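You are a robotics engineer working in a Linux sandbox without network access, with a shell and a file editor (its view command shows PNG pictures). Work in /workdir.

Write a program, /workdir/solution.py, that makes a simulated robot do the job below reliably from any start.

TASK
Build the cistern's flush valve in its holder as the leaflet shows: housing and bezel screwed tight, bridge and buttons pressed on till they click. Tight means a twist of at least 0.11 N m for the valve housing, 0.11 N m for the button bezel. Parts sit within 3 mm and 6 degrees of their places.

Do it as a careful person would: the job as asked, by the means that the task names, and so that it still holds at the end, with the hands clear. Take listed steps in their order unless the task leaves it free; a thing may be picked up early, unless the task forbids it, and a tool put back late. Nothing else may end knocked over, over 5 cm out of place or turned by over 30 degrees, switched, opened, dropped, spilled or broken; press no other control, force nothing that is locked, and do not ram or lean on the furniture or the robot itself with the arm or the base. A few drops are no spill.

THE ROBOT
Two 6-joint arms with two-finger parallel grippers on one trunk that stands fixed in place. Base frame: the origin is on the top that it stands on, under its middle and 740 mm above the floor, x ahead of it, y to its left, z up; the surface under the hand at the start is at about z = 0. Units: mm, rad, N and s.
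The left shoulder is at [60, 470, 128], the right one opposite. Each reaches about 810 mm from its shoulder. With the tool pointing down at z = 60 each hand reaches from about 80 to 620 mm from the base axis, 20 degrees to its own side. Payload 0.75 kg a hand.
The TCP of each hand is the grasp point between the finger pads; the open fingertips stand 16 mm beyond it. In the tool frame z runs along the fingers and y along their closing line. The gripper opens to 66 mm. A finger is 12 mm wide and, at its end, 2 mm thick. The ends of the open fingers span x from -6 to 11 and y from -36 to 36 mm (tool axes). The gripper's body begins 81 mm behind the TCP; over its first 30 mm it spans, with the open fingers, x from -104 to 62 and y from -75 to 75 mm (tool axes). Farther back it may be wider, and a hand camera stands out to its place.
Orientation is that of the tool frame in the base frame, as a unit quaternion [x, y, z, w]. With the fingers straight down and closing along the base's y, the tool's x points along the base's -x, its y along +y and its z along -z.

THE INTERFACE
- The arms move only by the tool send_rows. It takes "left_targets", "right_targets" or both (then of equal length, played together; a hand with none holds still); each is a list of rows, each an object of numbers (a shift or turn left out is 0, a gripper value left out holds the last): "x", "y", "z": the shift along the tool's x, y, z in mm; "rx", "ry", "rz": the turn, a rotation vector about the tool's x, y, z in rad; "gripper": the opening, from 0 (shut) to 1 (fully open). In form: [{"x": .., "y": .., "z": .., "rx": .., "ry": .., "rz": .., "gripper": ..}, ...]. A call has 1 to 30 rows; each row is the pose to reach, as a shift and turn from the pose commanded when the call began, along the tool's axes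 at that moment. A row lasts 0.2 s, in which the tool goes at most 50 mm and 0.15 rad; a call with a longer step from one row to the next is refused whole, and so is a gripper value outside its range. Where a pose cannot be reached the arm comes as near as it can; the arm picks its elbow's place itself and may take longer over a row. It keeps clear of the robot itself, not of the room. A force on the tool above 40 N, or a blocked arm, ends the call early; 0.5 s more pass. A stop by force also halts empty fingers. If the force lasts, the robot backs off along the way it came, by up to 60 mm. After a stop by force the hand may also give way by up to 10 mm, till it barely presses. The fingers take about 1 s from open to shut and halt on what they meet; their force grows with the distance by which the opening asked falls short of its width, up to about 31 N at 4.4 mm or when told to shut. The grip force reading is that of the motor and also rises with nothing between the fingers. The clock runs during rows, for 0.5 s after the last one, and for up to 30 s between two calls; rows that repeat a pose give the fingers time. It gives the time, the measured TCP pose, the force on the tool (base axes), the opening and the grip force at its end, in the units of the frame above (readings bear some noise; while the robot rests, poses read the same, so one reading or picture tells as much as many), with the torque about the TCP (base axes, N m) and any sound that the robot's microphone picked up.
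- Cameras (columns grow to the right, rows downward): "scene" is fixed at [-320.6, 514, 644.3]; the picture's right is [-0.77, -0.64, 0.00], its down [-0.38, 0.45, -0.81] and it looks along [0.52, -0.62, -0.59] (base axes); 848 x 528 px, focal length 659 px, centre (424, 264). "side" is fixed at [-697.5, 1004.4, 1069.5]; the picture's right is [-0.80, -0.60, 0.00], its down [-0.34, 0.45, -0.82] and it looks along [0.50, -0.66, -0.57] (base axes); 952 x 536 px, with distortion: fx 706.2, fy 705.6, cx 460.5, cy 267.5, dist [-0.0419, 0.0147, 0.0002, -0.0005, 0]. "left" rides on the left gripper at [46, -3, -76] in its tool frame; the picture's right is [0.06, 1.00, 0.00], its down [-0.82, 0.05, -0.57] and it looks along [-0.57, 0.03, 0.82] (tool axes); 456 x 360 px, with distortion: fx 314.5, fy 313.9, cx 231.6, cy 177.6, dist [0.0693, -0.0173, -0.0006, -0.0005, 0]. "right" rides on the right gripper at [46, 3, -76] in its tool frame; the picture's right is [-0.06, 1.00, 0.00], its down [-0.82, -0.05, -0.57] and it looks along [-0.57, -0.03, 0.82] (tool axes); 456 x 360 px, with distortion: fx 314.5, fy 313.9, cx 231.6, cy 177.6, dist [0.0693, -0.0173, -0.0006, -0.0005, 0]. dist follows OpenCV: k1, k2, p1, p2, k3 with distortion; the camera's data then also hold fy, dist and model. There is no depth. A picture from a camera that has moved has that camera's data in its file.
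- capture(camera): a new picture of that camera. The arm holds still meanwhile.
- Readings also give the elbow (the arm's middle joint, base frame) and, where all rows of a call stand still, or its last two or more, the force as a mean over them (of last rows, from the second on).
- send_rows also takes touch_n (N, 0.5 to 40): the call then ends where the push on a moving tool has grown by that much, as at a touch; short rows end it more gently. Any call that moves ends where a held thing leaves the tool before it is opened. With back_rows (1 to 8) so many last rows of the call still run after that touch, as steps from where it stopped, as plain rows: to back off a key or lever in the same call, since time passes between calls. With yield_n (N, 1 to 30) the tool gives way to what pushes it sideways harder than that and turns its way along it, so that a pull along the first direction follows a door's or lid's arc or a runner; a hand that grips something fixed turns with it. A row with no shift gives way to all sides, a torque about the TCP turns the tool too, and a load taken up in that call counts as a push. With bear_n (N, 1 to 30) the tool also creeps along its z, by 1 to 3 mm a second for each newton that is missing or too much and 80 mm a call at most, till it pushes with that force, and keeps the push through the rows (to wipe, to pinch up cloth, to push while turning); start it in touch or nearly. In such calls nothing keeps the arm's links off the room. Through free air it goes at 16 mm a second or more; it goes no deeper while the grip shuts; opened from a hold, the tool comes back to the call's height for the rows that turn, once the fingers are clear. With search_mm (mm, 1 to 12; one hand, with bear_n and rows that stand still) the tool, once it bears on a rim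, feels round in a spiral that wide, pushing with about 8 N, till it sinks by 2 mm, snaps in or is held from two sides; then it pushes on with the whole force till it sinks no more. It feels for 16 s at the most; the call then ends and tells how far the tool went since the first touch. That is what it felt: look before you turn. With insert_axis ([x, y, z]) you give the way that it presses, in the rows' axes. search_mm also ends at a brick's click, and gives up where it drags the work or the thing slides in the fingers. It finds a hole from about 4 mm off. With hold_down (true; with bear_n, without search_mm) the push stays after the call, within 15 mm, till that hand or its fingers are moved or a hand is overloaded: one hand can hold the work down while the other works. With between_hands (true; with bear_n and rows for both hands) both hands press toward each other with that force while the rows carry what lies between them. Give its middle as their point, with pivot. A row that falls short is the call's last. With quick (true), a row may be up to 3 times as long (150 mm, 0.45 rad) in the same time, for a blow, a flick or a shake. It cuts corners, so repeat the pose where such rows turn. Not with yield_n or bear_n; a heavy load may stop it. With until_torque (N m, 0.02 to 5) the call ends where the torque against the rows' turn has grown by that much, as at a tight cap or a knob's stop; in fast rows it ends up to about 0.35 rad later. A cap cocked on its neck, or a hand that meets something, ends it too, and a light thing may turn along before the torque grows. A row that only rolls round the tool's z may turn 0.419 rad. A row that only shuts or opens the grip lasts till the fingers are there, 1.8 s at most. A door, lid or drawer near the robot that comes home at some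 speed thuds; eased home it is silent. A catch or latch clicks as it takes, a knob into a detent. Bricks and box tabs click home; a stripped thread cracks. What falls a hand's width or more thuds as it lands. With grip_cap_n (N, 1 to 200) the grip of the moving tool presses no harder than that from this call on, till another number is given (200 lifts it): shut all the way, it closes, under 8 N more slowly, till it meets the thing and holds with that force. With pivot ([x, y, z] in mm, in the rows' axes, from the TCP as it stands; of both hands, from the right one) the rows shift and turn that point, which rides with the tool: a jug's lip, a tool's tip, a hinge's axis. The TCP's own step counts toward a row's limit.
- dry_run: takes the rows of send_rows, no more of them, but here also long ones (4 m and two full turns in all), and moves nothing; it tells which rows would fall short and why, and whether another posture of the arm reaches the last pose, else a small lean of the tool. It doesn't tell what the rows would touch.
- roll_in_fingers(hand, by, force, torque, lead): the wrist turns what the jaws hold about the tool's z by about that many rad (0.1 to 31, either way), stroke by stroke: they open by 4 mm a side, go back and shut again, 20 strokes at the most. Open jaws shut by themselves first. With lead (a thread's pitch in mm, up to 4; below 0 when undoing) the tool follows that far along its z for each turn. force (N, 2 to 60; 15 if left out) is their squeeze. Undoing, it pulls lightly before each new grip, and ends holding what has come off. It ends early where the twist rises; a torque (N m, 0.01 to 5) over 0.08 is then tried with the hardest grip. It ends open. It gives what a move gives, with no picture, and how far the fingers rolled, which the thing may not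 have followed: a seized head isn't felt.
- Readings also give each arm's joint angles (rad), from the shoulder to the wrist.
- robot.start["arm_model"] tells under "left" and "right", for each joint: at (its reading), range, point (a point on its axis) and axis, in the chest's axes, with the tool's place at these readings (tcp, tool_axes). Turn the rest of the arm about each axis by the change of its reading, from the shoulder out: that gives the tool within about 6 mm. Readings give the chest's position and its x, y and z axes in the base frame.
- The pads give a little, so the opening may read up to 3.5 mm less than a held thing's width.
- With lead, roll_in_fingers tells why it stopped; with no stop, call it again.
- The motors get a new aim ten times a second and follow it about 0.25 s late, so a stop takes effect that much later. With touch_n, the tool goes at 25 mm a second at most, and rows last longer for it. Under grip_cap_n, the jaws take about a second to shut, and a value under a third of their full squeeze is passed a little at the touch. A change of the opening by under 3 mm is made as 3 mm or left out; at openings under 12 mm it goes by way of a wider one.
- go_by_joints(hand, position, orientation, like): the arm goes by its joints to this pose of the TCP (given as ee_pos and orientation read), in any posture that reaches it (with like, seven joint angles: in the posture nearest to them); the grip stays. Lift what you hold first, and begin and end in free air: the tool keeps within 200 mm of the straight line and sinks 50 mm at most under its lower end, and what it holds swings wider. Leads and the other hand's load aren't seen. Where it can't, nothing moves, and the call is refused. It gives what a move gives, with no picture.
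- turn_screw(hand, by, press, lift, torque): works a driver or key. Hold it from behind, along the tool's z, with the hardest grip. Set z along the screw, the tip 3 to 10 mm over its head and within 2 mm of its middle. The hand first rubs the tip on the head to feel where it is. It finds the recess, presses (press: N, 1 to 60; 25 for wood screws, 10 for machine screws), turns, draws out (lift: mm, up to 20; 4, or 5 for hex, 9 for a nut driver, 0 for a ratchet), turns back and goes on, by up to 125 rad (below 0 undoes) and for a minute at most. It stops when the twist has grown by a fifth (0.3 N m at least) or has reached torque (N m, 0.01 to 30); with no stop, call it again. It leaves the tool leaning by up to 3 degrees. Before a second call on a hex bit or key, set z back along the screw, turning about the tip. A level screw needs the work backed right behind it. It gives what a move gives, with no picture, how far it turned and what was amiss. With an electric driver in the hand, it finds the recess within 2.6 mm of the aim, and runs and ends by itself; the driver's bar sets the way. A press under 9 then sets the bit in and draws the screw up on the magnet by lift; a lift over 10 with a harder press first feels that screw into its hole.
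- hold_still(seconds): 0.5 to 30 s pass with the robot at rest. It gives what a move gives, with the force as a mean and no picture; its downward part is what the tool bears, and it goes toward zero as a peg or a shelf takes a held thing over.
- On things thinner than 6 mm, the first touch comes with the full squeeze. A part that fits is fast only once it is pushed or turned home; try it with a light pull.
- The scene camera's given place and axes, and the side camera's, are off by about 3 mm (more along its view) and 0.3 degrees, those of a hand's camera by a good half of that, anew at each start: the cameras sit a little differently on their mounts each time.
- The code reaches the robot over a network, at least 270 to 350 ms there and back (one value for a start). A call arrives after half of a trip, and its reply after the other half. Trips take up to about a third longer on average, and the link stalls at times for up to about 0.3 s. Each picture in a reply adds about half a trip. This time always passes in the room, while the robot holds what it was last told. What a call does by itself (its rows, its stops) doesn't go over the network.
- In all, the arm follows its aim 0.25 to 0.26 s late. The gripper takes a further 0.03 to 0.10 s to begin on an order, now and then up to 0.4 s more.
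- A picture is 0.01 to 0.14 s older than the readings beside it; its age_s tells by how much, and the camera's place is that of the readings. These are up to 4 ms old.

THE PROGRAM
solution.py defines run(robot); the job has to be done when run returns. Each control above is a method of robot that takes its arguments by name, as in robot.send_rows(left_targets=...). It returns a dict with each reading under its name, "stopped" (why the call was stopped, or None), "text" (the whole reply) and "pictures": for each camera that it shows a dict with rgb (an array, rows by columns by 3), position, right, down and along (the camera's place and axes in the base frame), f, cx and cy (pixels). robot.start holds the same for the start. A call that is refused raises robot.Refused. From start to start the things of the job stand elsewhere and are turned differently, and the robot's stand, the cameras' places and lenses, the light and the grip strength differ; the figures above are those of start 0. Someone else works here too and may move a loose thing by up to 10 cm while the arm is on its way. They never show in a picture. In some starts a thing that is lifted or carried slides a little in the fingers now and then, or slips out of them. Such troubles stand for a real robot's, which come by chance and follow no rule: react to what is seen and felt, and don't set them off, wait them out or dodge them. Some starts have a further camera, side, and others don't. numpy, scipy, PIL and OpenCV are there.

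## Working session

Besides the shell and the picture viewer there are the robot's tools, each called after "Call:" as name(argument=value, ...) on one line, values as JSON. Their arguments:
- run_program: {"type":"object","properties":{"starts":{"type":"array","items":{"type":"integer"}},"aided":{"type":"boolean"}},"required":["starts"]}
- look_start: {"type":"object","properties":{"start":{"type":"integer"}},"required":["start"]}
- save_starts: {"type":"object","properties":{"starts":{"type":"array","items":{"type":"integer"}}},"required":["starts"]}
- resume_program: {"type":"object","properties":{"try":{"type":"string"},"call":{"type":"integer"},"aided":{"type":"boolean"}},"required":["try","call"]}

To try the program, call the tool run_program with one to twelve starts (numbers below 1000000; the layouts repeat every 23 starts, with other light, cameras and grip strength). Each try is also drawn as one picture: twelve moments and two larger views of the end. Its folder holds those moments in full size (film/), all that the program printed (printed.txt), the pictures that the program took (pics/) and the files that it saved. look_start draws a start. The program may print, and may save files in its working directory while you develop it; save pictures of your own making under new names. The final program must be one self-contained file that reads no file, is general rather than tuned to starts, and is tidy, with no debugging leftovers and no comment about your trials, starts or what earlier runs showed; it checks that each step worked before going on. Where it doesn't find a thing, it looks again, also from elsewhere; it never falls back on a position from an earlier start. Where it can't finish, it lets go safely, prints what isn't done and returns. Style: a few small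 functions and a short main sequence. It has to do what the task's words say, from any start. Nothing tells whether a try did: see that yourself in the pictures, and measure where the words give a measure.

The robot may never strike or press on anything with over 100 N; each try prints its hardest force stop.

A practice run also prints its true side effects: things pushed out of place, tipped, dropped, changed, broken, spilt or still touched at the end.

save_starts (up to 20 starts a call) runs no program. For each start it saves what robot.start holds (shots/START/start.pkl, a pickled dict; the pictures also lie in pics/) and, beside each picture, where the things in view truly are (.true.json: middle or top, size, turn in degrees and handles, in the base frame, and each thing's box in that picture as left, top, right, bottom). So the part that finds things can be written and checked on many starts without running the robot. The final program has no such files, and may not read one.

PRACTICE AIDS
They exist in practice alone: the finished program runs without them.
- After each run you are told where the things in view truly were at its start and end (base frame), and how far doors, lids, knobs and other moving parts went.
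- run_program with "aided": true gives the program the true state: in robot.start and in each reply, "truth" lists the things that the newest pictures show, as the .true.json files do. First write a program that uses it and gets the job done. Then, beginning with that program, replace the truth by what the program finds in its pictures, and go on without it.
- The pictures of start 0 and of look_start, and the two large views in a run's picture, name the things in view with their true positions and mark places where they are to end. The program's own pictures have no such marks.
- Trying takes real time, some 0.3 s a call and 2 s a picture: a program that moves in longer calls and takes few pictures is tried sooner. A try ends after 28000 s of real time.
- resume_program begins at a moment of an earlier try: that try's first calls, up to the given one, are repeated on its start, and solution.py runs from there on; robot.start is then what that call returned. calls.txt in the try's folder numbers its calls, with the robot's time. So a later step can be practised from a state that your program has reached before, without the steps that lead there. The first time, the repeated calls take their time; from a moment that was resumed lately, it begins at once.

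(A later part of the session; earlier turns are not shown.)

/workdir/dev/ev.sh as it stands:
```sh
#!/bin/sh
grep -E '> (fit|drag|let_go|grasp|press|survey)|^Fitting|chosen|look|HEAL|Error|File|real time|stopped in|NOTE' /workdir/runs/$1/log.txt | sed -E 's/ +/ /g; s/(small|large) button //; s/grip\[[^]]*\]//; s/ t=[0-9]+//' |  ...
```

Call:
run_program(starts=[226,222], aided=true)

```text
start 226: the program ran to its end; ended at 1113 s after 752 calls; force stops 0; side effects: none; picture: runs/047_start226/film.png
truly, at the start (base frame, mm): rubber seal middle [128.0, 124.0, 9.0], turned -77.0 degrees; valve piston middle [-25.0, 141.0, 44.0], turned -66.0 degrees; overflow tube middle [170.0, -242.0, 63.0], turned -90.0 degrees; float middle [165.0, 186.0, 18.0], turned -95.0 degrees; stop collar middle [81.0, 349.0, 7.0], turned -103.0 degrees; push rod middle [170.0, -152.0, 30.0], turned -90.0 degrees; push rod middle [170.0, -192.0, 30.0], turned -90.0 degrees; valve housing middle [57.0, 254.0, 55.0], turned -102.0 degrees; valve bridge middle [-5.0, -132.0, 17.0], turned -66.0 degrees; button bezel middle [151.0, -353.0, 22.0], turned -57.0 degrees; large flush button middle [57.0, -271.0, 11.0], turned -99.0 degrees; small flush button middle [4.0, -337.0, 11.0], turned -124.0 degrees; leaflet middle [388.0, 98.0, 133.0], turned -104.0 degrees; valve outlet middle [130.0, -6.0, 81.0], turned -90.0 degrees
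truly, at the end (base frame, mm): rubber seal middle [131.0, 0.0, 47.0], turned -88.0 degrees; valve piston middle [131.0, -1.0, 100.0], turned -9.0 degrees; overflow tube middle [128.0, -55.0, 93.0], turned -63.0 degrees; float middle [133.0, 51.0, 96.0], turned -114.0 degrees; stop collar middle [133.0, 51.0, 121.0], turned -117.0 degrees; push rod middle [131.0, 9.0, 174.0], turned -93.0 degrees; push rod middle [232.0, -78.0, 22.0], turned 61.0 degrees; valve housing middle [131.0, -1.0, 93.0], turned -89.0 degrees; valve bridge middle [130.0, -5.0, 157.0], turned -93.0 degrees; button bezel middle [151.0, -353.0, 22.0], turned -57.0 degrees; large flush button middle [57.0, -271.0, 11.0], turned -99.0 degrees; small flush button middle [4.0, -337.0, 11.0], turned -124.0 degrees; leaflet middle [388.0, 98.0, 133.0], turned -104.0 degrees; valve outlet middle [130.0, -6.0, 81.0], turned -93.0 degrees

start 222: the program ran to its end; ended at 1357 s after 1062 calls; force stops 0; side effects: none; picture: runs/047_start222/film.png
truly, at the start (base frame, mm): rubber seal middle [73.0, 148.0, 9.0], turned -102.0 degrees; valve piston middle [-29.0, 114.0, 44.0], turned -79.0 degrees; overflow tube middle [170.0, -242.0, 63.0], turned -90.0 degrees; float middle [233.0, 233.0, 18.0], turned -58.0 degrees; stop collar middle [119.0, 227.0, 7.0], turned -71.0 degrees; push rod middle [170.0, -152.0, 30.0], turned -90.0 degrees; push rod middle [170.0, -192.0, 30.0], turned -90.0 degrees; valve housing middle [-15.0, 222.0, 55.0], turned -93.0 degrees; valve bridge middle [-16.0, -137.0, 17.0], turned -82.0 degrees; button bezel middle [249.0, -301.0, 22.0], turned -90.0 degrees; large flush button middle [58.0, -284.0, 11.0], turned -64.0 degrees; small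 flush button middle [17.0, -351.0, 11.0], turned -106.0 degrees; leaflet middle [435.0, -104.0, 133.0], turned -82.0 degrees; valve outlet middle [130.0, -6.0, 81.0], turned -90.0 degrees
truly, at the end (base frame, mm): rubber seal middle [130.0, -1.0, 47.0], turned -81.0 degrees; valve piston middle [129.0, -2.0, 100.0], turned -110.0 degrees; overflow tube middle [128.0, -55.0, 93.0], turned -64.0 degrees; float middle [131.0, 50.0, 96.0], turned -106.0 degrees; stop collar middle [130.0, 51.0, 121.0], turned -86.0 degrees; push rod middle [130.0, 8.0, 174.0], turned -83.0 degrees; push rod middle [129.0, -11.0, 174.0], turned -80.0 degrees; valve housing middle [130.0, -1.0, 93.0], turned -57.0 degrees; valve bridge middle [129.0, -6.0, 157.0], turned -92.0 degrees; button bezel middle [130.0, -1.0, 184.0], turned -29.0 degrees; large flush button middle [129.0, -11.0, 207.0], turned -91.0 degrees; small flush button middle [130.0, 11.0, 207.0], turned -90.0 degrees; leaflet middle [435.0, -104.0, 133.0], turned -82.0 degrees; valve outlet middle [129.0, -7.0, 81.0], turned -91.0 degrees
```

```bash
cd /workdir/dev; sh ev.sh 047_start226 210 | awk '/fit first rod/{p=1} p' | sed -E 's/ tilt 0 yaw -?[0-9]+//g' | head -90
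```

```text
> fit first rod #423
 chosen None ['right', (0, 75), (0, 165)]
 look 425 r first rod loose 0.52 [148.7 48.0 8.0 0.1 0.1 93.7] true[149 49] z[8 52] true[188 52] z[8 52] 
 look 430 r first rod loose 0.47 [148.7 48.0 8.0 0.1 0.1 93.8] true[149 49] z[8 52] true[188 52] z[8 52] 
 look 435 r first rod loose 0.46 [148.7 48.0 7.9 0.1 0.1 93.8] true[149 49] z[8 52] true[188 52] z[8 52] 
 > grasp first rod #435
 look 438 r first rod held 0.53 [147.7 47.6 55.5 0.4 -0.1 3.7]  true[148 49] z[56 100] tilt 1 yaw 4 true[188 52] z[8 52] 
 look 440 r first rod held 0.44 [-10.1 3.6 189.0 -0.4 -0.3 -0.2]  true[-10 3] z[190 235] tilt 1 yaw 0 true[188 52] z[8 52] 
 look 441 l first rod held 0.59 [-9.5 3.4 190.5 -0.0 -0.3 -0.2]  true[-10 3] z[190 235] tilt 1 yaw 0 true[188 52] z[8 52] 
 look 444 r first rod held 0.36 [-9.7 -1.9 182.2 -0.5 0.2 0.1]  true[-9 -2] z[183 227] tilt 1 yaw 0 true[188 52] z[8 52] 
 look 445 l first rod held 0.65 [-9.3 -2.1 183.5 -0.2 0.1 0.1]  true[-9 -2] z[183 227] tilt 1 yaw 0 true[188 52] z[8 52] 
 > let_go first rod #453
 look 457 l first rod set 0.56 [-10.0 -0.1 152.1 -0.2 -0.2 -0.0] true[-10 -0] z[152 196] true[188 52] z[8 52] 
 look 458 r first rod set 0.46 [-10.0 -0.1 152.2 -0.5 -0.0 -0.0] true[-10 -0] z[152 196] true[188 52] z[8 52] 
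> fit second rod #458
 chosen None ['right', (0, 60), (0, 180)]
 look 460 r second rod loose 0.50 [188.3 50.3 7.6 0.2 0.1 93.7] true[-10 -0] z[152 196] true[188 52] z[8 52] 
 look 464 r second rod loose 0.49 [188.3 50.2 7.6 0.2 0.1 93.7] true[-10 -0] z[152 196] true[188 52] z[8 52] 
 look 467 r second rod loose 0.49 [188.3 50.2 7.6 0.2 0.1 93.7] true[-10 -0] z[152 196] true[188 52] z[8 52] 
 > grasp second rod #467
 look 470 r second rod held 0.59 [186.0 51.1 55.2 1.0 0.0 -26.5]  true[-10 -0] z[152 196] true[186 53] z[56 100] 
 look 472 r second rod held 0.33 [11.2 1.0 191.0 -0.9 -0.3 -0.6]  true[-10 -0] z[152 196] true[11 0] z[191 236] tilt 2 yaw 30 
 look 473 l second rod held 0.71 [11.2 0.9 191.1 -0.9 -0.3 -0.6]  true[-10 -0] z[152 196] true[11 0] z[191 236] tilt 2 yaw 30 
 look 476 r second rod held 0.44 [11.1 0.1 183.2 -0.5 0.1 -0.0]  true[-10 -0] z[152 196] true[11 0] z[184 228] tilt 1 yaw 30 
 look 477 l second rod held 0.61 [11.1 0.1 183.5 -0.3 0.1 -0.0]  true[-10 -0] z[152 196] true[11 0] z[184 228] tilt 1 yaw 30 
 > let_go second rod #484
 look 488 l second rod set 0.48 [10.0 0.2 152.2 -0.1 0.2 0.0] true[-10 -0] z[152 196] true[10 0] z[152 196] 
 HEAL 489 r second rod 0.34 0.49 [2.5 -0.8 5.2 -0.8 -0.2 0.0]
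 look 489 r second rod set 0.49 [11.7 -0.3 157.6 -0.6 0.7 0.0] true[-10 -0] z[152 196] true[10 0] z[152 196] 
Fitting the second rod: the second rod does not sit in its place.
> fit second rod #495
 chosen None ['right', (0, 180), (0, 180)]
 look 497 r second rod loose 0.49 [12.3 -0.5 158.7 -0.4 0.8 0.0] true[-10 -0] z[152 196] true[10 0] z[152 196] 
 look 501 r second rod loose 0.49 [12.4 -0.4 158.5 -0.4 0.8 0.0] true[-10 -0] z[152 196] true[10 0] z[152 196] 
 look 504 r second rod loose 0.36 [12.6 -0.3 158.0 -0.7 0.6 0.0] true[-10 -0] z[152 196] true[10 0] z[152 196] 
 > grasp second rod #504
 look 507 r second rod held 0.24 [14.1 -1.5 192.1 -0.5 0.9 -0.4]  true[-9 -0] z[152 196] true[12 -1] z[186 230] tilt 1 yaw 30 
 look 508 r second rod held 0.29 [14.1 -1.5 192.1 -0.5 0.9 -0.4]  true[-9 -0] z[152 196] true[12 -1] z[186 230] tilt 1 yaw 30 
 look 510 r second rod held 0.36 [3.9 2.8 188.7 1.9 -0.6 0.0]  true[-9 -0] z[152 196] true[3 2] z[186 230] tilt 2 yaw 30 
 look 511 l second rod held 0.46 [3.4 2.8 187.1 1.4 -0.9 -0.0]  true[-9 -0] z[152 196] true[3 2] z[186 230] tilt 2 yaw 30 
 look 514 r second rod held 0.34 [8.9 -1.9 183.2 0.5 0.3 0.2]  true[-9 -0] z[152 196] true[10 -2] z[182 226] tilt 1 yaw 31 
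 look 515 l second rod held 0.54 [8.7 -1.8 182.8 0.4 0.2 0.2]  true[-9 -0] z[152 196] true[10 -2] z[182 226] tilt 1 yaw 31 
 > let_go second rod #527
 look 531 l second rod set 0.60 [10.0 -0.1 152.0 -0.1 -0.2 -0.0] true[-9 -1] z[152 196] true[11 -1] z[152 196] 
 HEAL 532 r second rod 0.35 0.5 [2.4 -0.3 4.8 -0.5 -0.4 -0.0]
 look 532 r second rod set 0.50 [11.5 -0.2 157.2 -1.3 0.2 0.0] true[-9 -1] z[152 196] true[11 -1] z[152 196] 
Fitting the second rod: the second rod does not sit in its place.
> fit second rod #540
 chosen None ['right', (0, 180), (0, 180)]
 look 543 r second rod loose 0.57 [12.1 -0.5 158.4 -0.8 0.5 -0.0] true[-9 -1] z[152 196] true[11 -1] z[152 196] 
 look 547 r second rod loose 0.49 [12.1 -0.5 158.5 -0.6 0.5 -0.0] true[-9 -1] z[152 196] true[11 -1] z[152 196] 
 look 550 r second rod loose 0.37 [12.2 -0.3 157.7 -1.0 0.3 -0.0] true[-9 -1] z[152 196] true[11 -1] z[152 196] 
 > grasp second rod #550
 look 553 r second rod held 0.30 [12.2 -0.9 192.4 -1.1 0.5 -0.3]  true[-9 0] z[152 196] true[10 0] z[187 231] tilt 1 yaw 30 
 look 554 r second rod held 0.37 [8.7 -0.5 186.7 0.3 0.3 -0.3]  true[-9 0] z[152 196] true[10 0] z[187 231] tilt 1 yaw 30 
 look 556 r second rod held 0.38 [10.6 -0.2 191.5 -0.1 0.1 0.0]  true[-9 0] z[152 196] true[12 0] z[192 236] tilt 1 yaw 30 
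 look 557 l second rod held 0.54 [10.8 -0.2 192.1 0.1 0.0 0.0]  true[-9 0] z[152 196] true[12 0] z[192 236] tilt 1 yaw 30 
 look 560 r second rod held 0.40 [9.4 0.1 182.8 -0.2 -0.2 0.0]  true[-9 0] z[152 196] true[11 0] z[183 228] tilt 1 yaw 30 
 look 561 l second rod held 0.54 [9.4 0.1 183.2 -0.1 -0.2 0.0]  true[-9 0] z[152 196] true[11 0] z[183 228] tilt 1 yaw 30 
 > let_go second rod #568
 look 572 l second rod set 0.52 [10.0 0.1 152.0 -0.2 0.1 0.0] true[-10 0] z[152 196] true[10 0] z[152 196] 
 HEAL 573 r second rod 0.32 0.49 [2.0 -0.2 5.4 -0.3 0.6 -0.0]
 look 573 r second rod set 0.49 [11.4 0.1 157.7 -0.4 0.3 0.0] true[-10 0] z[152 196] true[10 0] z[152 196] 
Fitting the second rod: the second rod does not sit in its place.
> fit second rod #579
 chosen None ['right', (0, 180), (0, 180)]
 look 582 r second rod loose 0.51 [11.5 -0.3 158.5 -0.1 0.4 -0.0] true[-10 0] z[152 196] true[10 0] z[152 196] 
 look 586 r second rod loose 0.49 [11.7 -0.3 158.2 -0.1 0.4 -0.0] true[-10 0] z[152 196] true[10 0] z[152 196] 
 look 590 r second rod loose 0.40 [11.9 -0.1 157.5 -0.5 0.4 0.0] true[-10 0] z[152 196] true[10 0] z[152 196] 
 > grasp second rod #590
 look 593 r second rod held 0.18 [12.7 1.3 192.7 -0.5 0.2 -0.1]  true[-10 0] z[152 196] true[10 1] z[187 232] tilt 2 yaw 33 
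 look 594 r second rod held 0.39 [9.6 -0.8 188.0 0.8 3.2 -0.1]  true[-10 0] z[152 196] true[10 1] z[187 232] tilt 2 yaw 33 
 look 596 r second rod held 0.34 [9.7 1.8 192.2 0.4 -0.0 -0.6]  true[-10 0] z[152 196] true[10 2] z[192 237] tilt 1 yaw 32 
 look 597 l second rod held 0.57 [9.7 1.7 192.5 0.5 -0.1 -0.6]  true[-10 0] z[152 196] true[10 2] z[192 237] tilt 1 yaw 32 
 look 599 r second rod held 0.44 [10.2 0.5 184.9 -0.3 0.1 0.3]  true[-10 0] z[152 196] true[11 1] z[185 229] tilt 1 yaw 33 
 look 600 l second rod held 0.51 [10.1 0.4 184.8 -0.3 0.1 0.3]  true[-10 0] z[152 196] true[11 1] z[185 229] tilt 1 yaw 33 
 > let_go second rod #606
 look 610 l second rod set 0.50 [10.0 -0.1 152.0 -0.0 -0.1 -0.0] true[-10 0] z[152 196] true[10 0] z[152 196] 
 HEAL 611 r second rod 0.35 0.47 [2.5 -0.5 5.0 -0.2 -0.4 -0.0]
 look 611 r second rod set 0.47 [11.6 -0.3 157.3 -1.1 0.1 0.0] true[-10 0] z[152 196] true[10 0] z[152 196] 
Fitting the second rod: the second rod does not sit in its place.
> fit second rod #619
 chosen None ['right', (0, 180), (0, 180)]
 look 622 r second rod loose 0.51 [12.1 -0.5 158.2 -0.7 0.4 -0.0] true[-10 0] z[152 196] true[10 0] z[152 196] 
 look 626 r second rod loose 0.50 [12.3 -0.5 158.3 -0.6 0.5 -0.0] true[-10 0] z[152 196] true[10 0] z[152 196] 
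 look 629 r second rod loose 0.42 [12.5 -0.4 157.4 -1.1 0.3 0.0] true[-10 0] z[152 196] true[10 0] z[152 196] 
 > grasp second rod #629
 look 632 r second rod held 0.25 [12.5 -1.3 190.9 -0.9 0.7 0.1]  true[-10 0] z[152 196] true[10 0] z[186 230] tilt 2 yaw 33 
 look 633 r second rod held 0.28 [12.5 -1.3 190.9 -0.9 0.7 0.1]  true[-10 0] z[152 196] true[10 0] z[186 230] tilt 2 yaw 33 
 look 635 r second rod held 0.39 [6.6 2.3 183.3 1.4 -0.8 -0.3]  true[-10 0] z[152 196] true[8 2] z[184 228] tilt 2 yaw 33 
```

```bash
cd /workdir/dev; grep -E "^Fitting|rod set|button set" ../runs/047_start222/log.txt | sed -E 's/ +/ /g' | cut -c1-200
```

```text
 look 423 l first rod set 0.52 [-10.0 0.2 152.1 -0.2 0.0 0.0] true[-10 1] z[152 196] tilt 0 yaw 13 true[188 50] z[8 52] tilt 0 yaw 3 
 look 424 r first rod set 0.46 [-10.0 0.3 152.3 -0.4 0.1 0.0] true[-10 1] z[152 196] tilt 0 yaw 13 true[188 50] z[8 52] tilt 0 yaw 3 
 look 458 l second rod set 0.51 [10.0 0.1 152.0 -0.1 0.0 0.0] true[-10 0] z[152 196] tilt 0 yaw 13 true[10 0] z[152 196] tilt 0 yaw 14 
 look 459 r second rod set 0.51 [11.3 -0.4 156.9 -0.5 0.5 0.0] true[-10 0] z[152 196] tilt 0 yaw 13 true[10 0] z[152 196] tilt 0 yaw 14 
Fitting the second rod: the second rod does not sit in its place.
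 look 497 l second rod set 0.55 [10.0 -0.1 152.1 -0.2 -0.2 -0.0] true[-10 0] z[152 196] tilt 0 yaw 13 true[11 0] z[152 196] tilt 0 yaw 11 
 look 498 r second rod set 0.33 [10.0 -0.1 152.1 -0.2 -0.2 -0.0] true[-10 0] z[152 196] tilt 0 yaw 13 true[11 0] z[152 196] tilt 0 yaw 11 
 look 988 l small button set 0.52 [0.2 -0.3 197.3 0.2 -0.1 -0.0] true[-12 1] z[198 220] tilt 0 yaw 0 
 look 989 r small button set 0.56 [-0.8 0.1 197.7 -0.0 -0.2 -0.3] true[-12 1] z[198 220] tilt 0 yaw 0 
 look 1002 l small button set 0.50 [-0.7 -0.1 196.7 -0.0 0.0 0.0] true[-12 1] z[196 218] tilt 0 yaw 1 
 look 1003 r small button set 0.53 [-0.8 0.5 196.6 0.3 -0.2 0.5] true[-12 1] z[196 218] tilt 0 yaw 1 
 look 1045 l large button set 0.22 [-0.0 0.0 196.3 -0.0 0.0 -0.0] true[10 0] z[198 220] tilt 0 yaw 0 
 look 1046 r large button set 0.71 [0.8 0.2 198.3 -0.9 -0.4 -0.4] true[10 0] z[198 220] tilt 0 yaw 0 
 look 1059 l large button set 0.75 [0.8 -0.0 196.3 -0.9 -0.4 -0.2] true[10 0] z[196 218] tilt 0 yaw 0 
 look 1060 r large button set 0.74 [0.5 0.1 196.6 -0.8 -0.7 0.0] true[10 0] z[196 218] tilt 0 yaw 0 
```

```bash
cd /workdir/dev; cat src/a_geo.py | sed -n 1,200p | grep -n -A45 "^SHAPES"; cat dbg.py ov.py; ls ../runs/047_start226 | head -40; python - <<E
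import cv2,numpy as np
d='../runs/047_start226/ov/'
im=[cv2.imread(d+x+'.jpg') for x in ('0458','0489')]+[cv2.imread('../runs/047_start222/ov/0498.jpg')]
print(im[0].shape)
h,w=im[0].shape[:2]
im=[cv2.resize(i[int(h*.1):int(h*.55),int(w*.38):int(w*.65)],None,fx=4*456/w,fy=4*456/w,interpolation=cv2.INTER_CUBIC) for i in im]
cv2.imwrite('m.png',np.hstack(im))
E
```

```text
163:SHAPES = {name: np.array(solids, float) for name, solids in {
164-    'holder': [box(-56, 56, -56, 56, 0, 27.5)] + [ring(3.3, 27.5, 28, x=x, y=y) for x in (-46, 46) for y in (-46, 46)],
165-    'outlet': [ring(39.5, 27.5, 31.9), ring(41, 31.9, 37.6), ring(32.9, 37.6, 48.9, 29.2),
166-               ring(3.85, 37.6, 78, bevel=2), ring(16.05, 32, 57.1, 12.6, x=54), ring(15, 34.5, 35, x=54),
167-               ring(7, 32, 78, x=-52, bevel=1), ring(3.5, 78, 158.7, x=-52, bevel=2)],
168-    'seal': [ring(24.5, 0, 3.1), ring(8.8, 3.1, 17.1, 4.05)],
169-    'piston': [ring(20, 0, 2.8), ring(9.35, 2.8, 25.2), ring(21.75, 25.2, 63.6, bevel=2.7),
170-               ring(7.5, 63.6, 87.2, bevel=1.2)],
171-    'housing': [ring(29.2, 0, 13.9, 26.3), ring(29.1, 39.4, 109, 26.3)],
172-    'tube': [ring(12.25, 0, 109.6, 9.8)],
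173-    'float': [ring(15.7, 1.2, 34.6, 3.6)],
174-    'collar': [ring(9.7, .3, 13.4, 3.6)],
175-    'bridge': [ring(32.5, 0, 11.6), ring(24.85, 11.6, 21.8), ring(20.7, 21.8, 33.4, 17.8),
176-               ring(7.6, 19.8, 33.3, 4, x=10), ring(7.6, 19.8, 33.3, 4, x=-10),
177-               ring(16.4, .7, 11.6, 13.2, x=54), ring(9, .2, 11.7, 3.6, x=-52)],
178-    'first rod': ROD,
179-    'second rod': ROD,
180-    'bezel': [ring(24.8, 0, 42.6, 21.7), ring(27.8, 42.1, 43.1, 21.7)],
181-    'large button': [ring(20.8, 0, 21.5, xs=(-2.6, 999)), ring(4.4, 21.5, 21.6, x=10)],
182-    'small button': [ring(20.7, 0, 21.1, xs=(-999, -3.4), half_y=20.4), ring(2.1, 21.1, 21.2, x=-10)],
183-}.items()}
184-# Pictures are balanced on the table's colour. Of the coloured parts: the range of hue and the least chroma.
185-TABLE_COLOUR = .17, .27
186-HUES = {'seal': (18, 44, .42), 'float': (52, 73, .47), 'first rod': (75, 100, .3), 'second rod': (75, 100, .3),
187-        'collar': (112, 182, .18), 'small button': (186, 220, .18), 'piston': (220, 256, .18)}
188-
189-
from common import *
import sol
from sol import *
def overlay(w,arm,view,k=2,names=None,text=''):
    im=cv2.resize(view.lens['rgb'][...,::-1],None,fx=k,fy=k,interpolation=cv2.INTER_CUBIC); labels=[]
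    for t in w.known():
        if names and t.name not in names: continue
        T=inv(arm.camera.place)@t.place
        if not view.inside(view.project(carry(T,t.skin[::7]))).any(): continue
        P,tg,share=view.outline(t.shape,T,w.screens(arm,t,T))
        if len(P)==0: continue
        uv,n,_=view.normals(T,P,tg); off,clear=view.nearest_edges(uv,n,np.ones(view.free.shape,np.float32),1)
        for (u,v),c in zip((uv+.5)*k-.5,clear): cv2.circle(im,(int(u*16),int(v*16)),12,(0,255,0) if c>.3 else (0,0,255),-1,cv2.LINE_AA,4)
        labels.append(f'{t.name[:5]} {t.score:.2f}' if t.score is not None else '')
    im=im[::-1,::-1].copy()
    for i,l in enumerate([text]+[l for l in labels if l]): cv2.putText(im,l,(4,14+14*i),0,.45,(0,255,255),1,cv2.LINE_AA)
    return im
import sys
from common import *
run=glob.glob(f'/workdir/runs/{sys.argv[1]}*')[0]; have=[int(f[:4]) for f in os.listdir(run+'/ov')]
ims=[cv2.imread(f'{run}/ov/{min(have,key=lambda h:abs(h-int(n))):04d}.jpg') for n in sys.argv[2:]]
sheet(ims,min(len(ims),2 if len(ims) in(2,4) else 3),scale=.75 if len(ims)<3 else .6 if len(ims)==4 else .5)
calls.txt
film
film.png
log.txt
moves.pkl
ov
pics
printed.txt
solution.py
start.pkl
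state_107.pkl
state_129.pkl
state_180.pkl
state_266.pkl
state_298.pkl
state_337.pkl
state_36.pkl
state_375.pkl
state_408.pkl
state_423.pkl
state_458.pkl
state_495.pkl
state_540.pkl
state_579.pkl
state_619.pkl
state_655.pkl
state_75.pkl
(720, 912, 3)
```

View /workdir/dev/m.png

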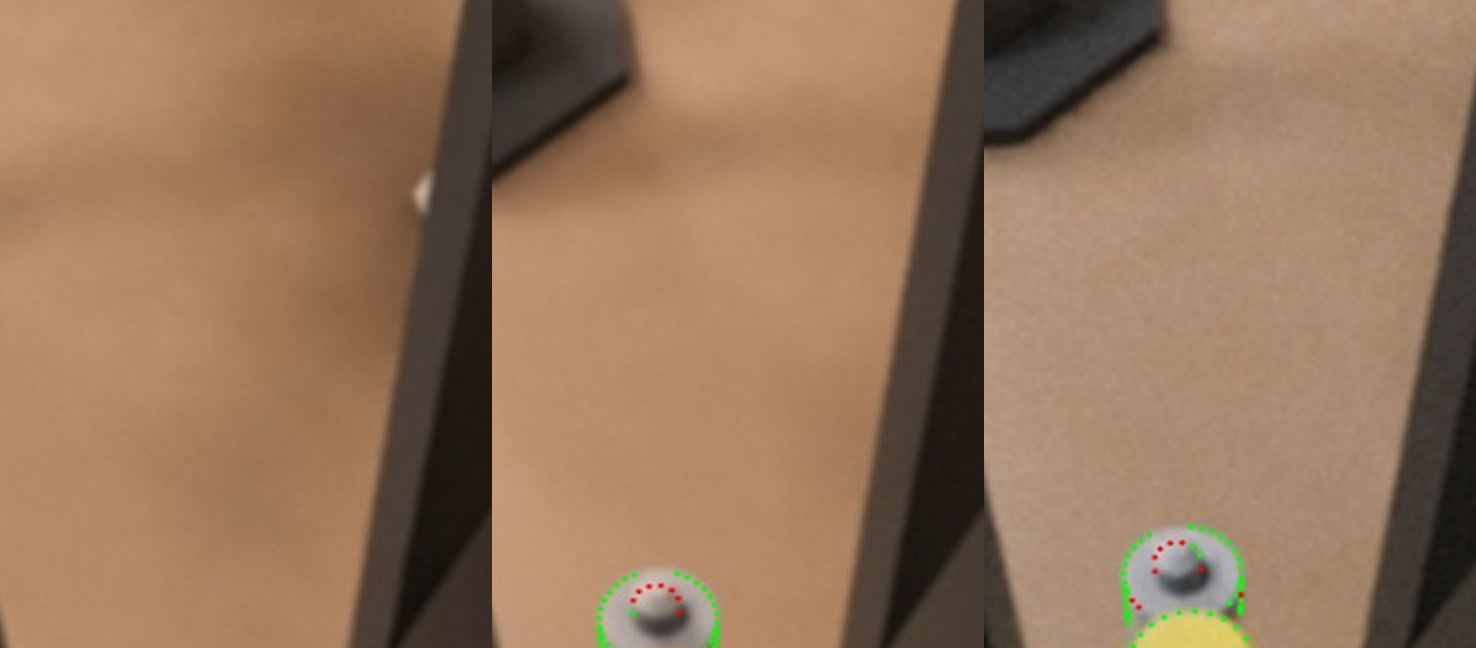

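```bash
cd /workdir/dev; grep -n "^ROD" src/a_geo.py; python - <<E
import cv2,numpy as np
d='../runs/047_start226/ov/'
im=[cv2.imread(d+x+'.jpg') for x in ('0458','0489')]+[cv2.imread('../runs/047_start222/ov/0498.jpg')]
h,w=im[0].shape[:2]
im=[cv2.resize(i[int(h*.48):int(h*.88),int(w*.35):int(w*.62)],None,fx=4*456/w,fy=4*456/w,interpolation=cv2.INTER_CUBIC) for i in im]
cv2.imwrite('m.png',np.hstack(im))
E
```

```text
162:ROD = [ring(3.95, 0, 32.9), ring(6.45, 32.9, 43.5)]
```

View /workdir/dev/m.png

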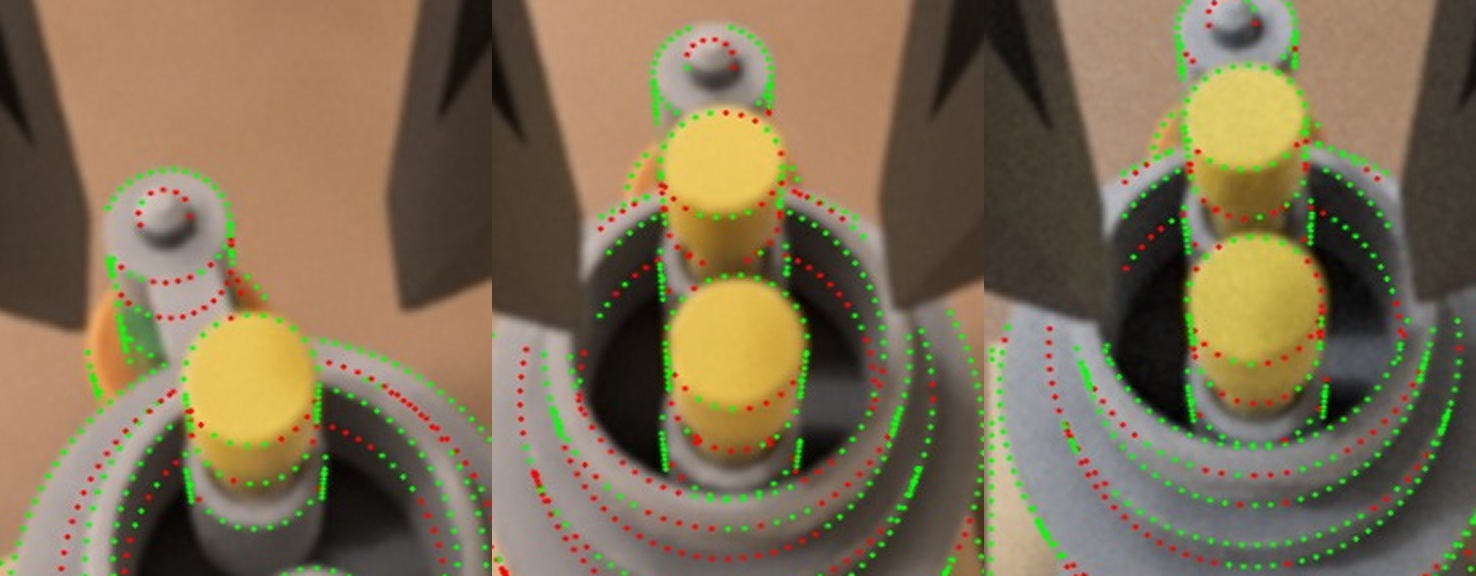

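```bash
cd /workdir/dev; cat src/f_plan.py src/c_filter.py; cat t20.py t21.py t22.py | cut -c1-220; ls -d ../runs/*/pics | wc -l; ls -d ../runs/*/pics | head -40 | tr '\n' ' '
```

```text
# ---------------------------------------------------------------- getting about

PARKED = 45, 170, 280, -12
SURVEY = [(70, 170, 280, -12), (100, 170, 280, -12), (100, 290, 270, -10), (75, 300, 270, -10), (80, 330, 250, 10),
          (50, 290, 270, -10), (15, 170, 280, -12), PARKED]
LEAFLET_X, LEAFLET_LEAN = 240, .7
HAND_SKIN = skin(hand_shape(OPEN)[-4:], 20)


def leaflet_gap(world, points, spot):
    """The leaflet leans back on the holder's far side, though not over a spot where a part lies."""
    (x, y, z), ahead = points.T, world.things['outlet'].place[0, 1] > -.5
    depth, beside = LEAFLET_LEAN * z - x, abs(y) - abs(spot[1]) + 70 if abs(spot[1]) > 140 else np.inf
    return np.maximum(depth + LEAFLET_X, np.minimum(depth + spot[0] + 50, beside)).min() if ahead else np.inf


def room_for(world, arm, spared=(), other_hand=True, spot=(0, 0)):
    """A function that gives the gap between the surroundings and the hand and its load at a pose."""
    other = world.other(arm)
    points = [world.fixed] + [carry(other.tool.place, skin(hand_shape(other.width), 14))] * other_hand
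    points = np.vstack(points + [carry(each.place, each.skin) for each in world.known()
                                 if each is not arm.load and each not in spared])

    def gap(T, width=arm.width, load=arm.load):
        shapes = [(hand_shape(width), T)] + ([(load.shape, T @ load.T)] if load else [])
        near = points[norm(points - carry(T, [0, 0, -60])) < 200]
        gaps, body = [distance(shape, carry(inv(place), near)) for shape, place in shapes], carry(T, HAND_SKIN)
        return min(leaflet_gap(world, body, spot), body[:, 2].min(), *gaps)
    return gap


def above(arm, T, z, pull=0):
    """A pose over T at this height, pulled towards the arm's easy reach and tilted as far as it needs."""
    out = (T - arm.shoulder)[:3, 3] * [1, 1, 0]
    x, y, _ = T[:3, 3] + out / norm(out) * np.clip(250 - norm(out), -pull, pull)
    for tilt in sorted(np.arange(-36, 40, 4) * DEG, key=abs):
        raised = pose(x, y, max(z, T[2, 3]), *np.cross(out / norm(out), [0, 0, tilt])) @ pose(*-T[:3, 3]) @ T
        if arm.reaches(raised):
            return raised
    return T


def travel(world, arm, goal, width=None):
    """Takes the hand to a pose by the lowest way that keeps clear of everything."""
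    start = arm.tool.place
    gap = room_for(world, arm, spot=max(tuple(T[:2, 3]) for T in (start, goal)))
    widest = max(arm.width, width or 0)
    ends = [(T[:2, 3], gap(T, widest)) for T in (start, goal)]
    standing = [each for each in list(world.things.values())[2:] if each.state in ('lost', 'loose')]
    tallest = max((each.skin[:, 2].max() for each in standing), default=0)
    hanging = carry(arm.load.T, arm.load.skin)[:, 2].max() if arm.load else TIP
    heights = np.arange(max(min(start[2, 3], goal[2, 3]), tallest + hanging + 20), 380, 20)
    ways = sorted(itertools.product(heights, (0, 70, 160)), key=sum)
    for room, (z, pull) in itertools.product((22, 12, 6), ways):
        up, down = ([above(arm, T, h) for h in (*np.arange(T[2, 3], z + 1, 45), z)] + [above(arm, T, z, pull)]
                    for T in (start, goal))
        path = joint_path([arm.solve(T) for T in [start, *up, *down[::-1], goal]])
        poses = map(arm.tool_at, sorted(path, key=lambda q: norm(q - path[len(path) // 2])))
        if min(map(arm.elbow_room, path)) > min(arm.elbow_room(arm.joints.read), 0) - 4 and all(
                gap(T, widest) >= min(room, *(.6 * g + .15 * norm(T[:2, 3] - xy) for xy, g in ends)) for T in poses):
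            return arm.follow(path, width=width)
    raise Trouble(f'no free way for the {arm.side} hand')


def park(world, arm):
    travel(world, arm, arm.polar(*PARKED), OPEN)


def survey(world, arm, short=0, until=lambda: False):
    """Looks at the table from a round of viewpoints, stopping short of each by this share of the way."""
    for last, view in itertools.pairwise(np.array([PARKED, *SURVEY])):
        if not until():
            travel(world, arm, arm.polar(*view + short * (last - view)), OPEN)
            world.look(arm)


def find(world, thing):
    """Looks all over the table for a lost thing, first on the side where it last was and each time from elsewhere."""
    for arm in sorted(world.arms, key=lambda arm: norm((arm.shoulder - thing.place)[:2, 3])):
        if thing.state == 'lost':
            park(world, world.other(arm))
            survey(world, arm, .4 * thing.searches % 1, lambda: thing.state != 'lost' and thing.sightings > 1)
    if thing.state == 'lost':
        thing.searches, thing.least_score, thing.fallen = thing.searches + 1, max(.9 * thing.least_score, KEPT), True
        raise Trouble(f'the {thing.name} is not to be seen')


def watch(world, arm, z, keep_off=None):
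    """Brings the free hand to where its camera sees the valve at this height, unless it is in the way there."""
    x, y, _ = (world.things['outlet'].place - arm.shoulder)[:3, 3]
    station = arm.polar(abs(np.arctan2(y, x)) / DEG, np.hypot(x, y) - 185, max(z + 60, 170), 35)
    if keep_off is not None and norm(carry(station, [0, 0, -120])[:2] - keep_off[:2, 3]) < 240:
        park(world, arm)
    elif norm((station - arm.tool.place)[:3, 3]) > 20:
        travel(world, arm, station, OPEN)


# ---------------------------------------------------------------- what is known, and how well

class Link:
    """A rigid link whose pose on its parent has six error states in the filter."""

    def __init__(self, belief, T, doubt, parent=None):
        self.belief, self.states = belief, slice(6 * len(belief.links), 6 * len(belief.links) + 6)
        belief.links.append(self)
        belief.doubt = np.pad(belief.doubt, (0, 6))
        self.put(T, doubt, parent)

    def put(self, T, doubt, parent=None):
        self.T, self.parent = T, parent
        self.belief.doubt[self.states] = self.belief.doubt[:, self.states] = 0
        self.loosen(doubt)

    def loosen(self, doubt):
        self.belief.doubt[self.states, self.states] += doubt

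    def correct(self, change):
        self.T = self.T @ pose(*change)

    def locate(self):
        """The pose in the base frame, and its twist for a unit of each error state."""
        T, twists = self.parent.locate() if self.parent else (np.eye(4), np.zeros((6, len(self.belief.doubt))))
        twists[:, self.states] = adjoint(T @ self.T)
        return T @ self.T, twists

    @property
    def place(self):
        return self.locate()[0]


class Joints(Link):
    """An arm's six joints; the error states are the offsets of their readings."""
    read = offset = np.zeros(6)

    def correct(self, change):
        self.offset = self.offset + change

    def locate(self):
        T, twists = self.parent.locate()
        frames = [T @ F for F in chain(self.read + self.offset)]
        twists[:, self.states] = joint_twists(frames, np.zeros(3))
        return frames[-1], twists


class Belief:
    """The Kalman filter over all links."""

    def __init__(self):
        self.links, self.doubt = [], np.zeros((0, 0))

    def between(self, frame, link):
        """The pose of a link in another's frame, its covariance, and its slope in the states."""
        (A, a), (B, b) = frame.locate(), link.locate()
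        slope = adjoint(inv(B)) @ (b - a)
        return inv(A) @ B, slope @ self.doubt @ slope.T + spread(.1, .1, .1, .1, .1, .1), slope

    def update(self, frame, link, fitted, information):
        expected, doubt, slope = self.between(frame, link)
        gain = self.doubt @ slope.T
        change = gain @ np.linalg.solve(doubt, twist(inv(expected) @ fitted))
        self.doubt -= gain @ information @ inv(np.eye(6) + doubt @ information) @ gain.T
        self.doubt = (self.doubt + self.doubt.T) / 2
        for each in self.links:
            each.correct(change[each.states])


# ---------------------------------------------------------------- the arms

UPPER_ARM, ELBOW_BEND, FOREARM, WRIST = 305.85, .19595, 300, 199.7
LOW = np.array([-3.05, -1.81, .62, -1.8, .25, -2.95])
HIGH = np.array([3.05, 1.2, 2.75, 1.8, 2.16, 2.95])


def chain(q):
    """The frames of the six joints from the shoulder; the last is the tool's."""
    steps = [pose(rz=q[0]), pose(ry=q[1]),
             pose(UPPER_ARM * np.sin(ELBOW_BEND), 0, UPPER_ARM * np.cos(ELBOW_BEND), ry=q[2]),
             pose(z=FOREARM, rz=q[3]), pose(ry=q[4]), pose(z=WRIST, rz=q[5])]
    return list(itertools.accumulate(steps, np.matmul))


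def joint_twists(frames, point):
    axes = np.array([F[:3, axis] for F, axis in zip(frames, (2, 1, 1, 2, 1, 2))])
    return np.c_[np.cross(axes, point - np.array(frames)[:, :3, 3]), axes].T


def angles(T):
    """The joint angles, elbow up, for a tool pose; out of reach, those of the stretched arm."""
    x, y, z = wrist = T[:3, 3] - WRIST * T[:3, 2]
    bend = np.arccos(np.clip((wrist @ wrist - UPPER_ARM ** 2 - FOREARM ** 2) / (2 * UPPER_ARM * FOREARM), -1, 1))
    lean = np.arctan2(np.hypot(x, y), z) - np.arctan2(FOREARM * np.sin(bend), UPPER_ARM + FOREARM * np.cos(bend))
    R = pose(ry=-lean - bend) @ pose(rz=-np.arctan2(y, x)) @ T
    return np.array([np.arctan2(y, x), lean - ELBOW_BEND, bend + ELBOW_BEND, np.arctan2(R[1, 2], R[0, 2]),
                     np.arccos(np.clip(R[2, 2], -1, 1)), np.arctan2(R[2, 1], -R[2, 0])])


import re,glob,collections,numpy as np,sys
N=0
for fn in sorted(f for a in sys.argv[1:] for f in glob.glob(f'/workdir/runs/{a}_*/log.txt')):
    seq=[]; N+=1
    def flush():
        if seq:
            tilt=[s[3]-np.hypot(*s[2][3:5]) for s in seq]; dz=[s[4]-s[2][2] for s in seq]; g=np.array([s[5] for s in seq])
            yaw=[(s[6]-s[2][5]+90)%180-90 for s in seq] if 'butt' in seq[0][1] or 'brid' in seq[0][1] else [0]
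            if max(np.abs(tilt))>2.5 or np.ptp(g[:,:3],axis=0).max()>3 or np.abs(g[:,3:]).max()>4 or max(np.abs(yaw))>4 or np.abs(g[:,:3]).max()>5:
                print(fn.split('/')[3],seq[0][0],seq[0][1],'tilt err',np.round(tilt[:7]).astype(int),'dz',np.round(dz[:7]).astype(int),'g',g[0].round().astype(int),g[-1].round().astype(int),'yaw',int(max(np.abs(yaw))))
        seq.clear()
    for l in open(fn):
        if '> take' in l: flush()
        m=re.match(r' look (\d+) (.) (.*?) held (\S+) \[(.*?)\] grip\[(.*?)\](.*)',l)
        if m:
            v=np.array(m[5].split(),float); T=re.findall(r'z\[(\S+) \S+\] tilt (\d+) yaw (-?\d+)',m[7])
            if T:
                t=min(T,key=lambda t:abs(float(t[0])-v[2])); seq.append((m[1],m[3],v,float(t[1]),float(t[0]),np.array(m[6].split(),float),float(t[2])))
    flush()
print(N)
import re,glob,collections,numpy as np,sys
rows=[]
for fn in sorted(f for a in sys.argv[1:] for f in glob.glob(f'/workdir/runs/{a}_*/log.txt')):
    cur=None; chosen=''; last=None; halts=0
    for l in open(fn):
        if 'chosen' in l: chosen=re.sub(r'.*\[.(left|right).,','',l).strip(); halts=0
        halts+="robot's body" in l
        if m:=re.match(r'\s*> grasp (.*) #(\d+)',l):
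            cur=dict(run=fn.split('/')[3].replace('start',''),call=m[2],name=m[1],chosen=chosen,halts=halts,tip=None,w=[],yaw=[]); rows.append(cur)
        if re.match(r'\s*> (let_go|recover)',l): cur=None
        if not cur: continue
        if m:=re.match(r'\s+mv \d+ . \d+ tip\[(.*?)\].* w ([\d.]+)',l):
            if cur['tip'] is None: cur['tip']=np.array(m[1].split(),float); cur['w'].append(float(m[2]))
        if m:=re.match(r'\s+mv \d+ . \d+ part\[(.*?)\].* w ([\d.]+)',l): last=float(m[1].split()[5]); cur['w'].append(float(m[2]))
        if m:=re.match(r' look \d+ . .* held \S+ \[(.*?)\]',l):
            y=float(m[1].split()[5]); cur['yaw'].append(y-last); last=y
for n in ('small','large'):
    R=[r for r in rows if r['name'].startswith(n) and r['yaw']]
    plain=[r for r in R if r['w'][0]>35]
    print(n,len(plain),'tip x',np.percentile([r['tip'][0] for r in plain],[5,50,95]).round(1),'z',np.percentile([r['tip'][2] for r in plain],[5,50,95]).round(1),'twist',np.percentile([abs(sum(r['yaw'][:5])) for r in plai
    for r in R:
        if r['w'][0]<35 or abs(sum(r['yaw'][:5]))>2.5: print(' ',r['run'],r['call'],r['chosen'].replace(' ',''if 0 else ' '),'h',r['halts'],r['tip'].round().astype(int),'w',*np.round(r['w'][:4],1),'yaw',np.round(r['yaw']
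"""error of the held part's estimate (relative to the outlet) at the last look before insertion, and the number of tries"""
import re,glob,collections,numpy as np,sys
D=collections.defaultdict(list); MID={'bridge':4.7,'small button':-12.05,'large button':9.1}
for fn in sorted(f for a in sys.argv[1:] for f in glob.glob(f'/workdir/runs/{a}_*/log.txt')):
    looks=None
    for l in open(fn):
        if '> lower' in l: looks=[]
        if looks is not None and (m:=re.match(r' look (\d+) (.) (.*?) held (\S+) \[(.*?)\] grip\[(.*?)\](.*)',l)):
            v=np.array(m[5].split(),float); T=[np.array(t.split(),float) for t in re.findall(r'true\[(.*?)\]',m[7])]
            looks.append((m[3],v,min(T,key=lambda t:np.linalg.norm(t-v[:2]))-v[:2]-[MID.get(m[3],0),0] if T else None))
        if looks and re.match(r'\s*> (let_go|recover)',l):
            if looks[0][1][2]>50 and len(looks)>3 and looks[3][2] is not None: D[looks[0][0]].append((*looks[3][2],len(looks)//4,fn.split('/')[3]))
            looks=None
for n,L in D.items():
    a=np.array([x[:3] for x in L]); print(f'{n:13s}',len(L),'mean',a[:,:2].mean(0).round(1),'sd',a[:,:2].std(0).round(1),'retries',[(x[3].replace('start',''),int(x[2])) for x in L if x[2]>1])
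48
../runs/037_start162/pics ../runs/038_start106/pics ../runs/038_start122/pics ../runs/038_start124/pics ../runs/038_start162/pics ../runs/038_start60/pics ../runs/038_start86/pics ../runs/039_start122/pics ../runs/039_start159/pics ../runs/039_start185/pics ../runs/039_start187/pics ../runs/039_start194/pics ../runs/039_start198/pics ../runs/039_start204/pics ../runs/039_start86/pics ../runs/040_start122/pics ../runs/040_start207/pics ../runs/040_start208/pics ../runs/040_start209/pics ../runs/040_start210/pics ../runs/040_start211/pics ../runs/040_start212/pics ../runs/040_start213/pics ../runs/041_start209/pics ../runs/042_start209/pics ../runs/043_start209/pics ../runs/044_start212/pics ../runs/044_start213/pics ../runs/045_start214/pics ../runs/045_start215/pics ../runs/045_start216/pics ../runs/045_start217/pics ../runs/045_start218/pics ../runs/045_start219/pics ../runs/046_start220/pics ../runs/046_start221/pics ../runs/046_start222/pics ../runs/046_start223/pics ../runs/046_start224/pics ../runs/046_start225/pics 
```

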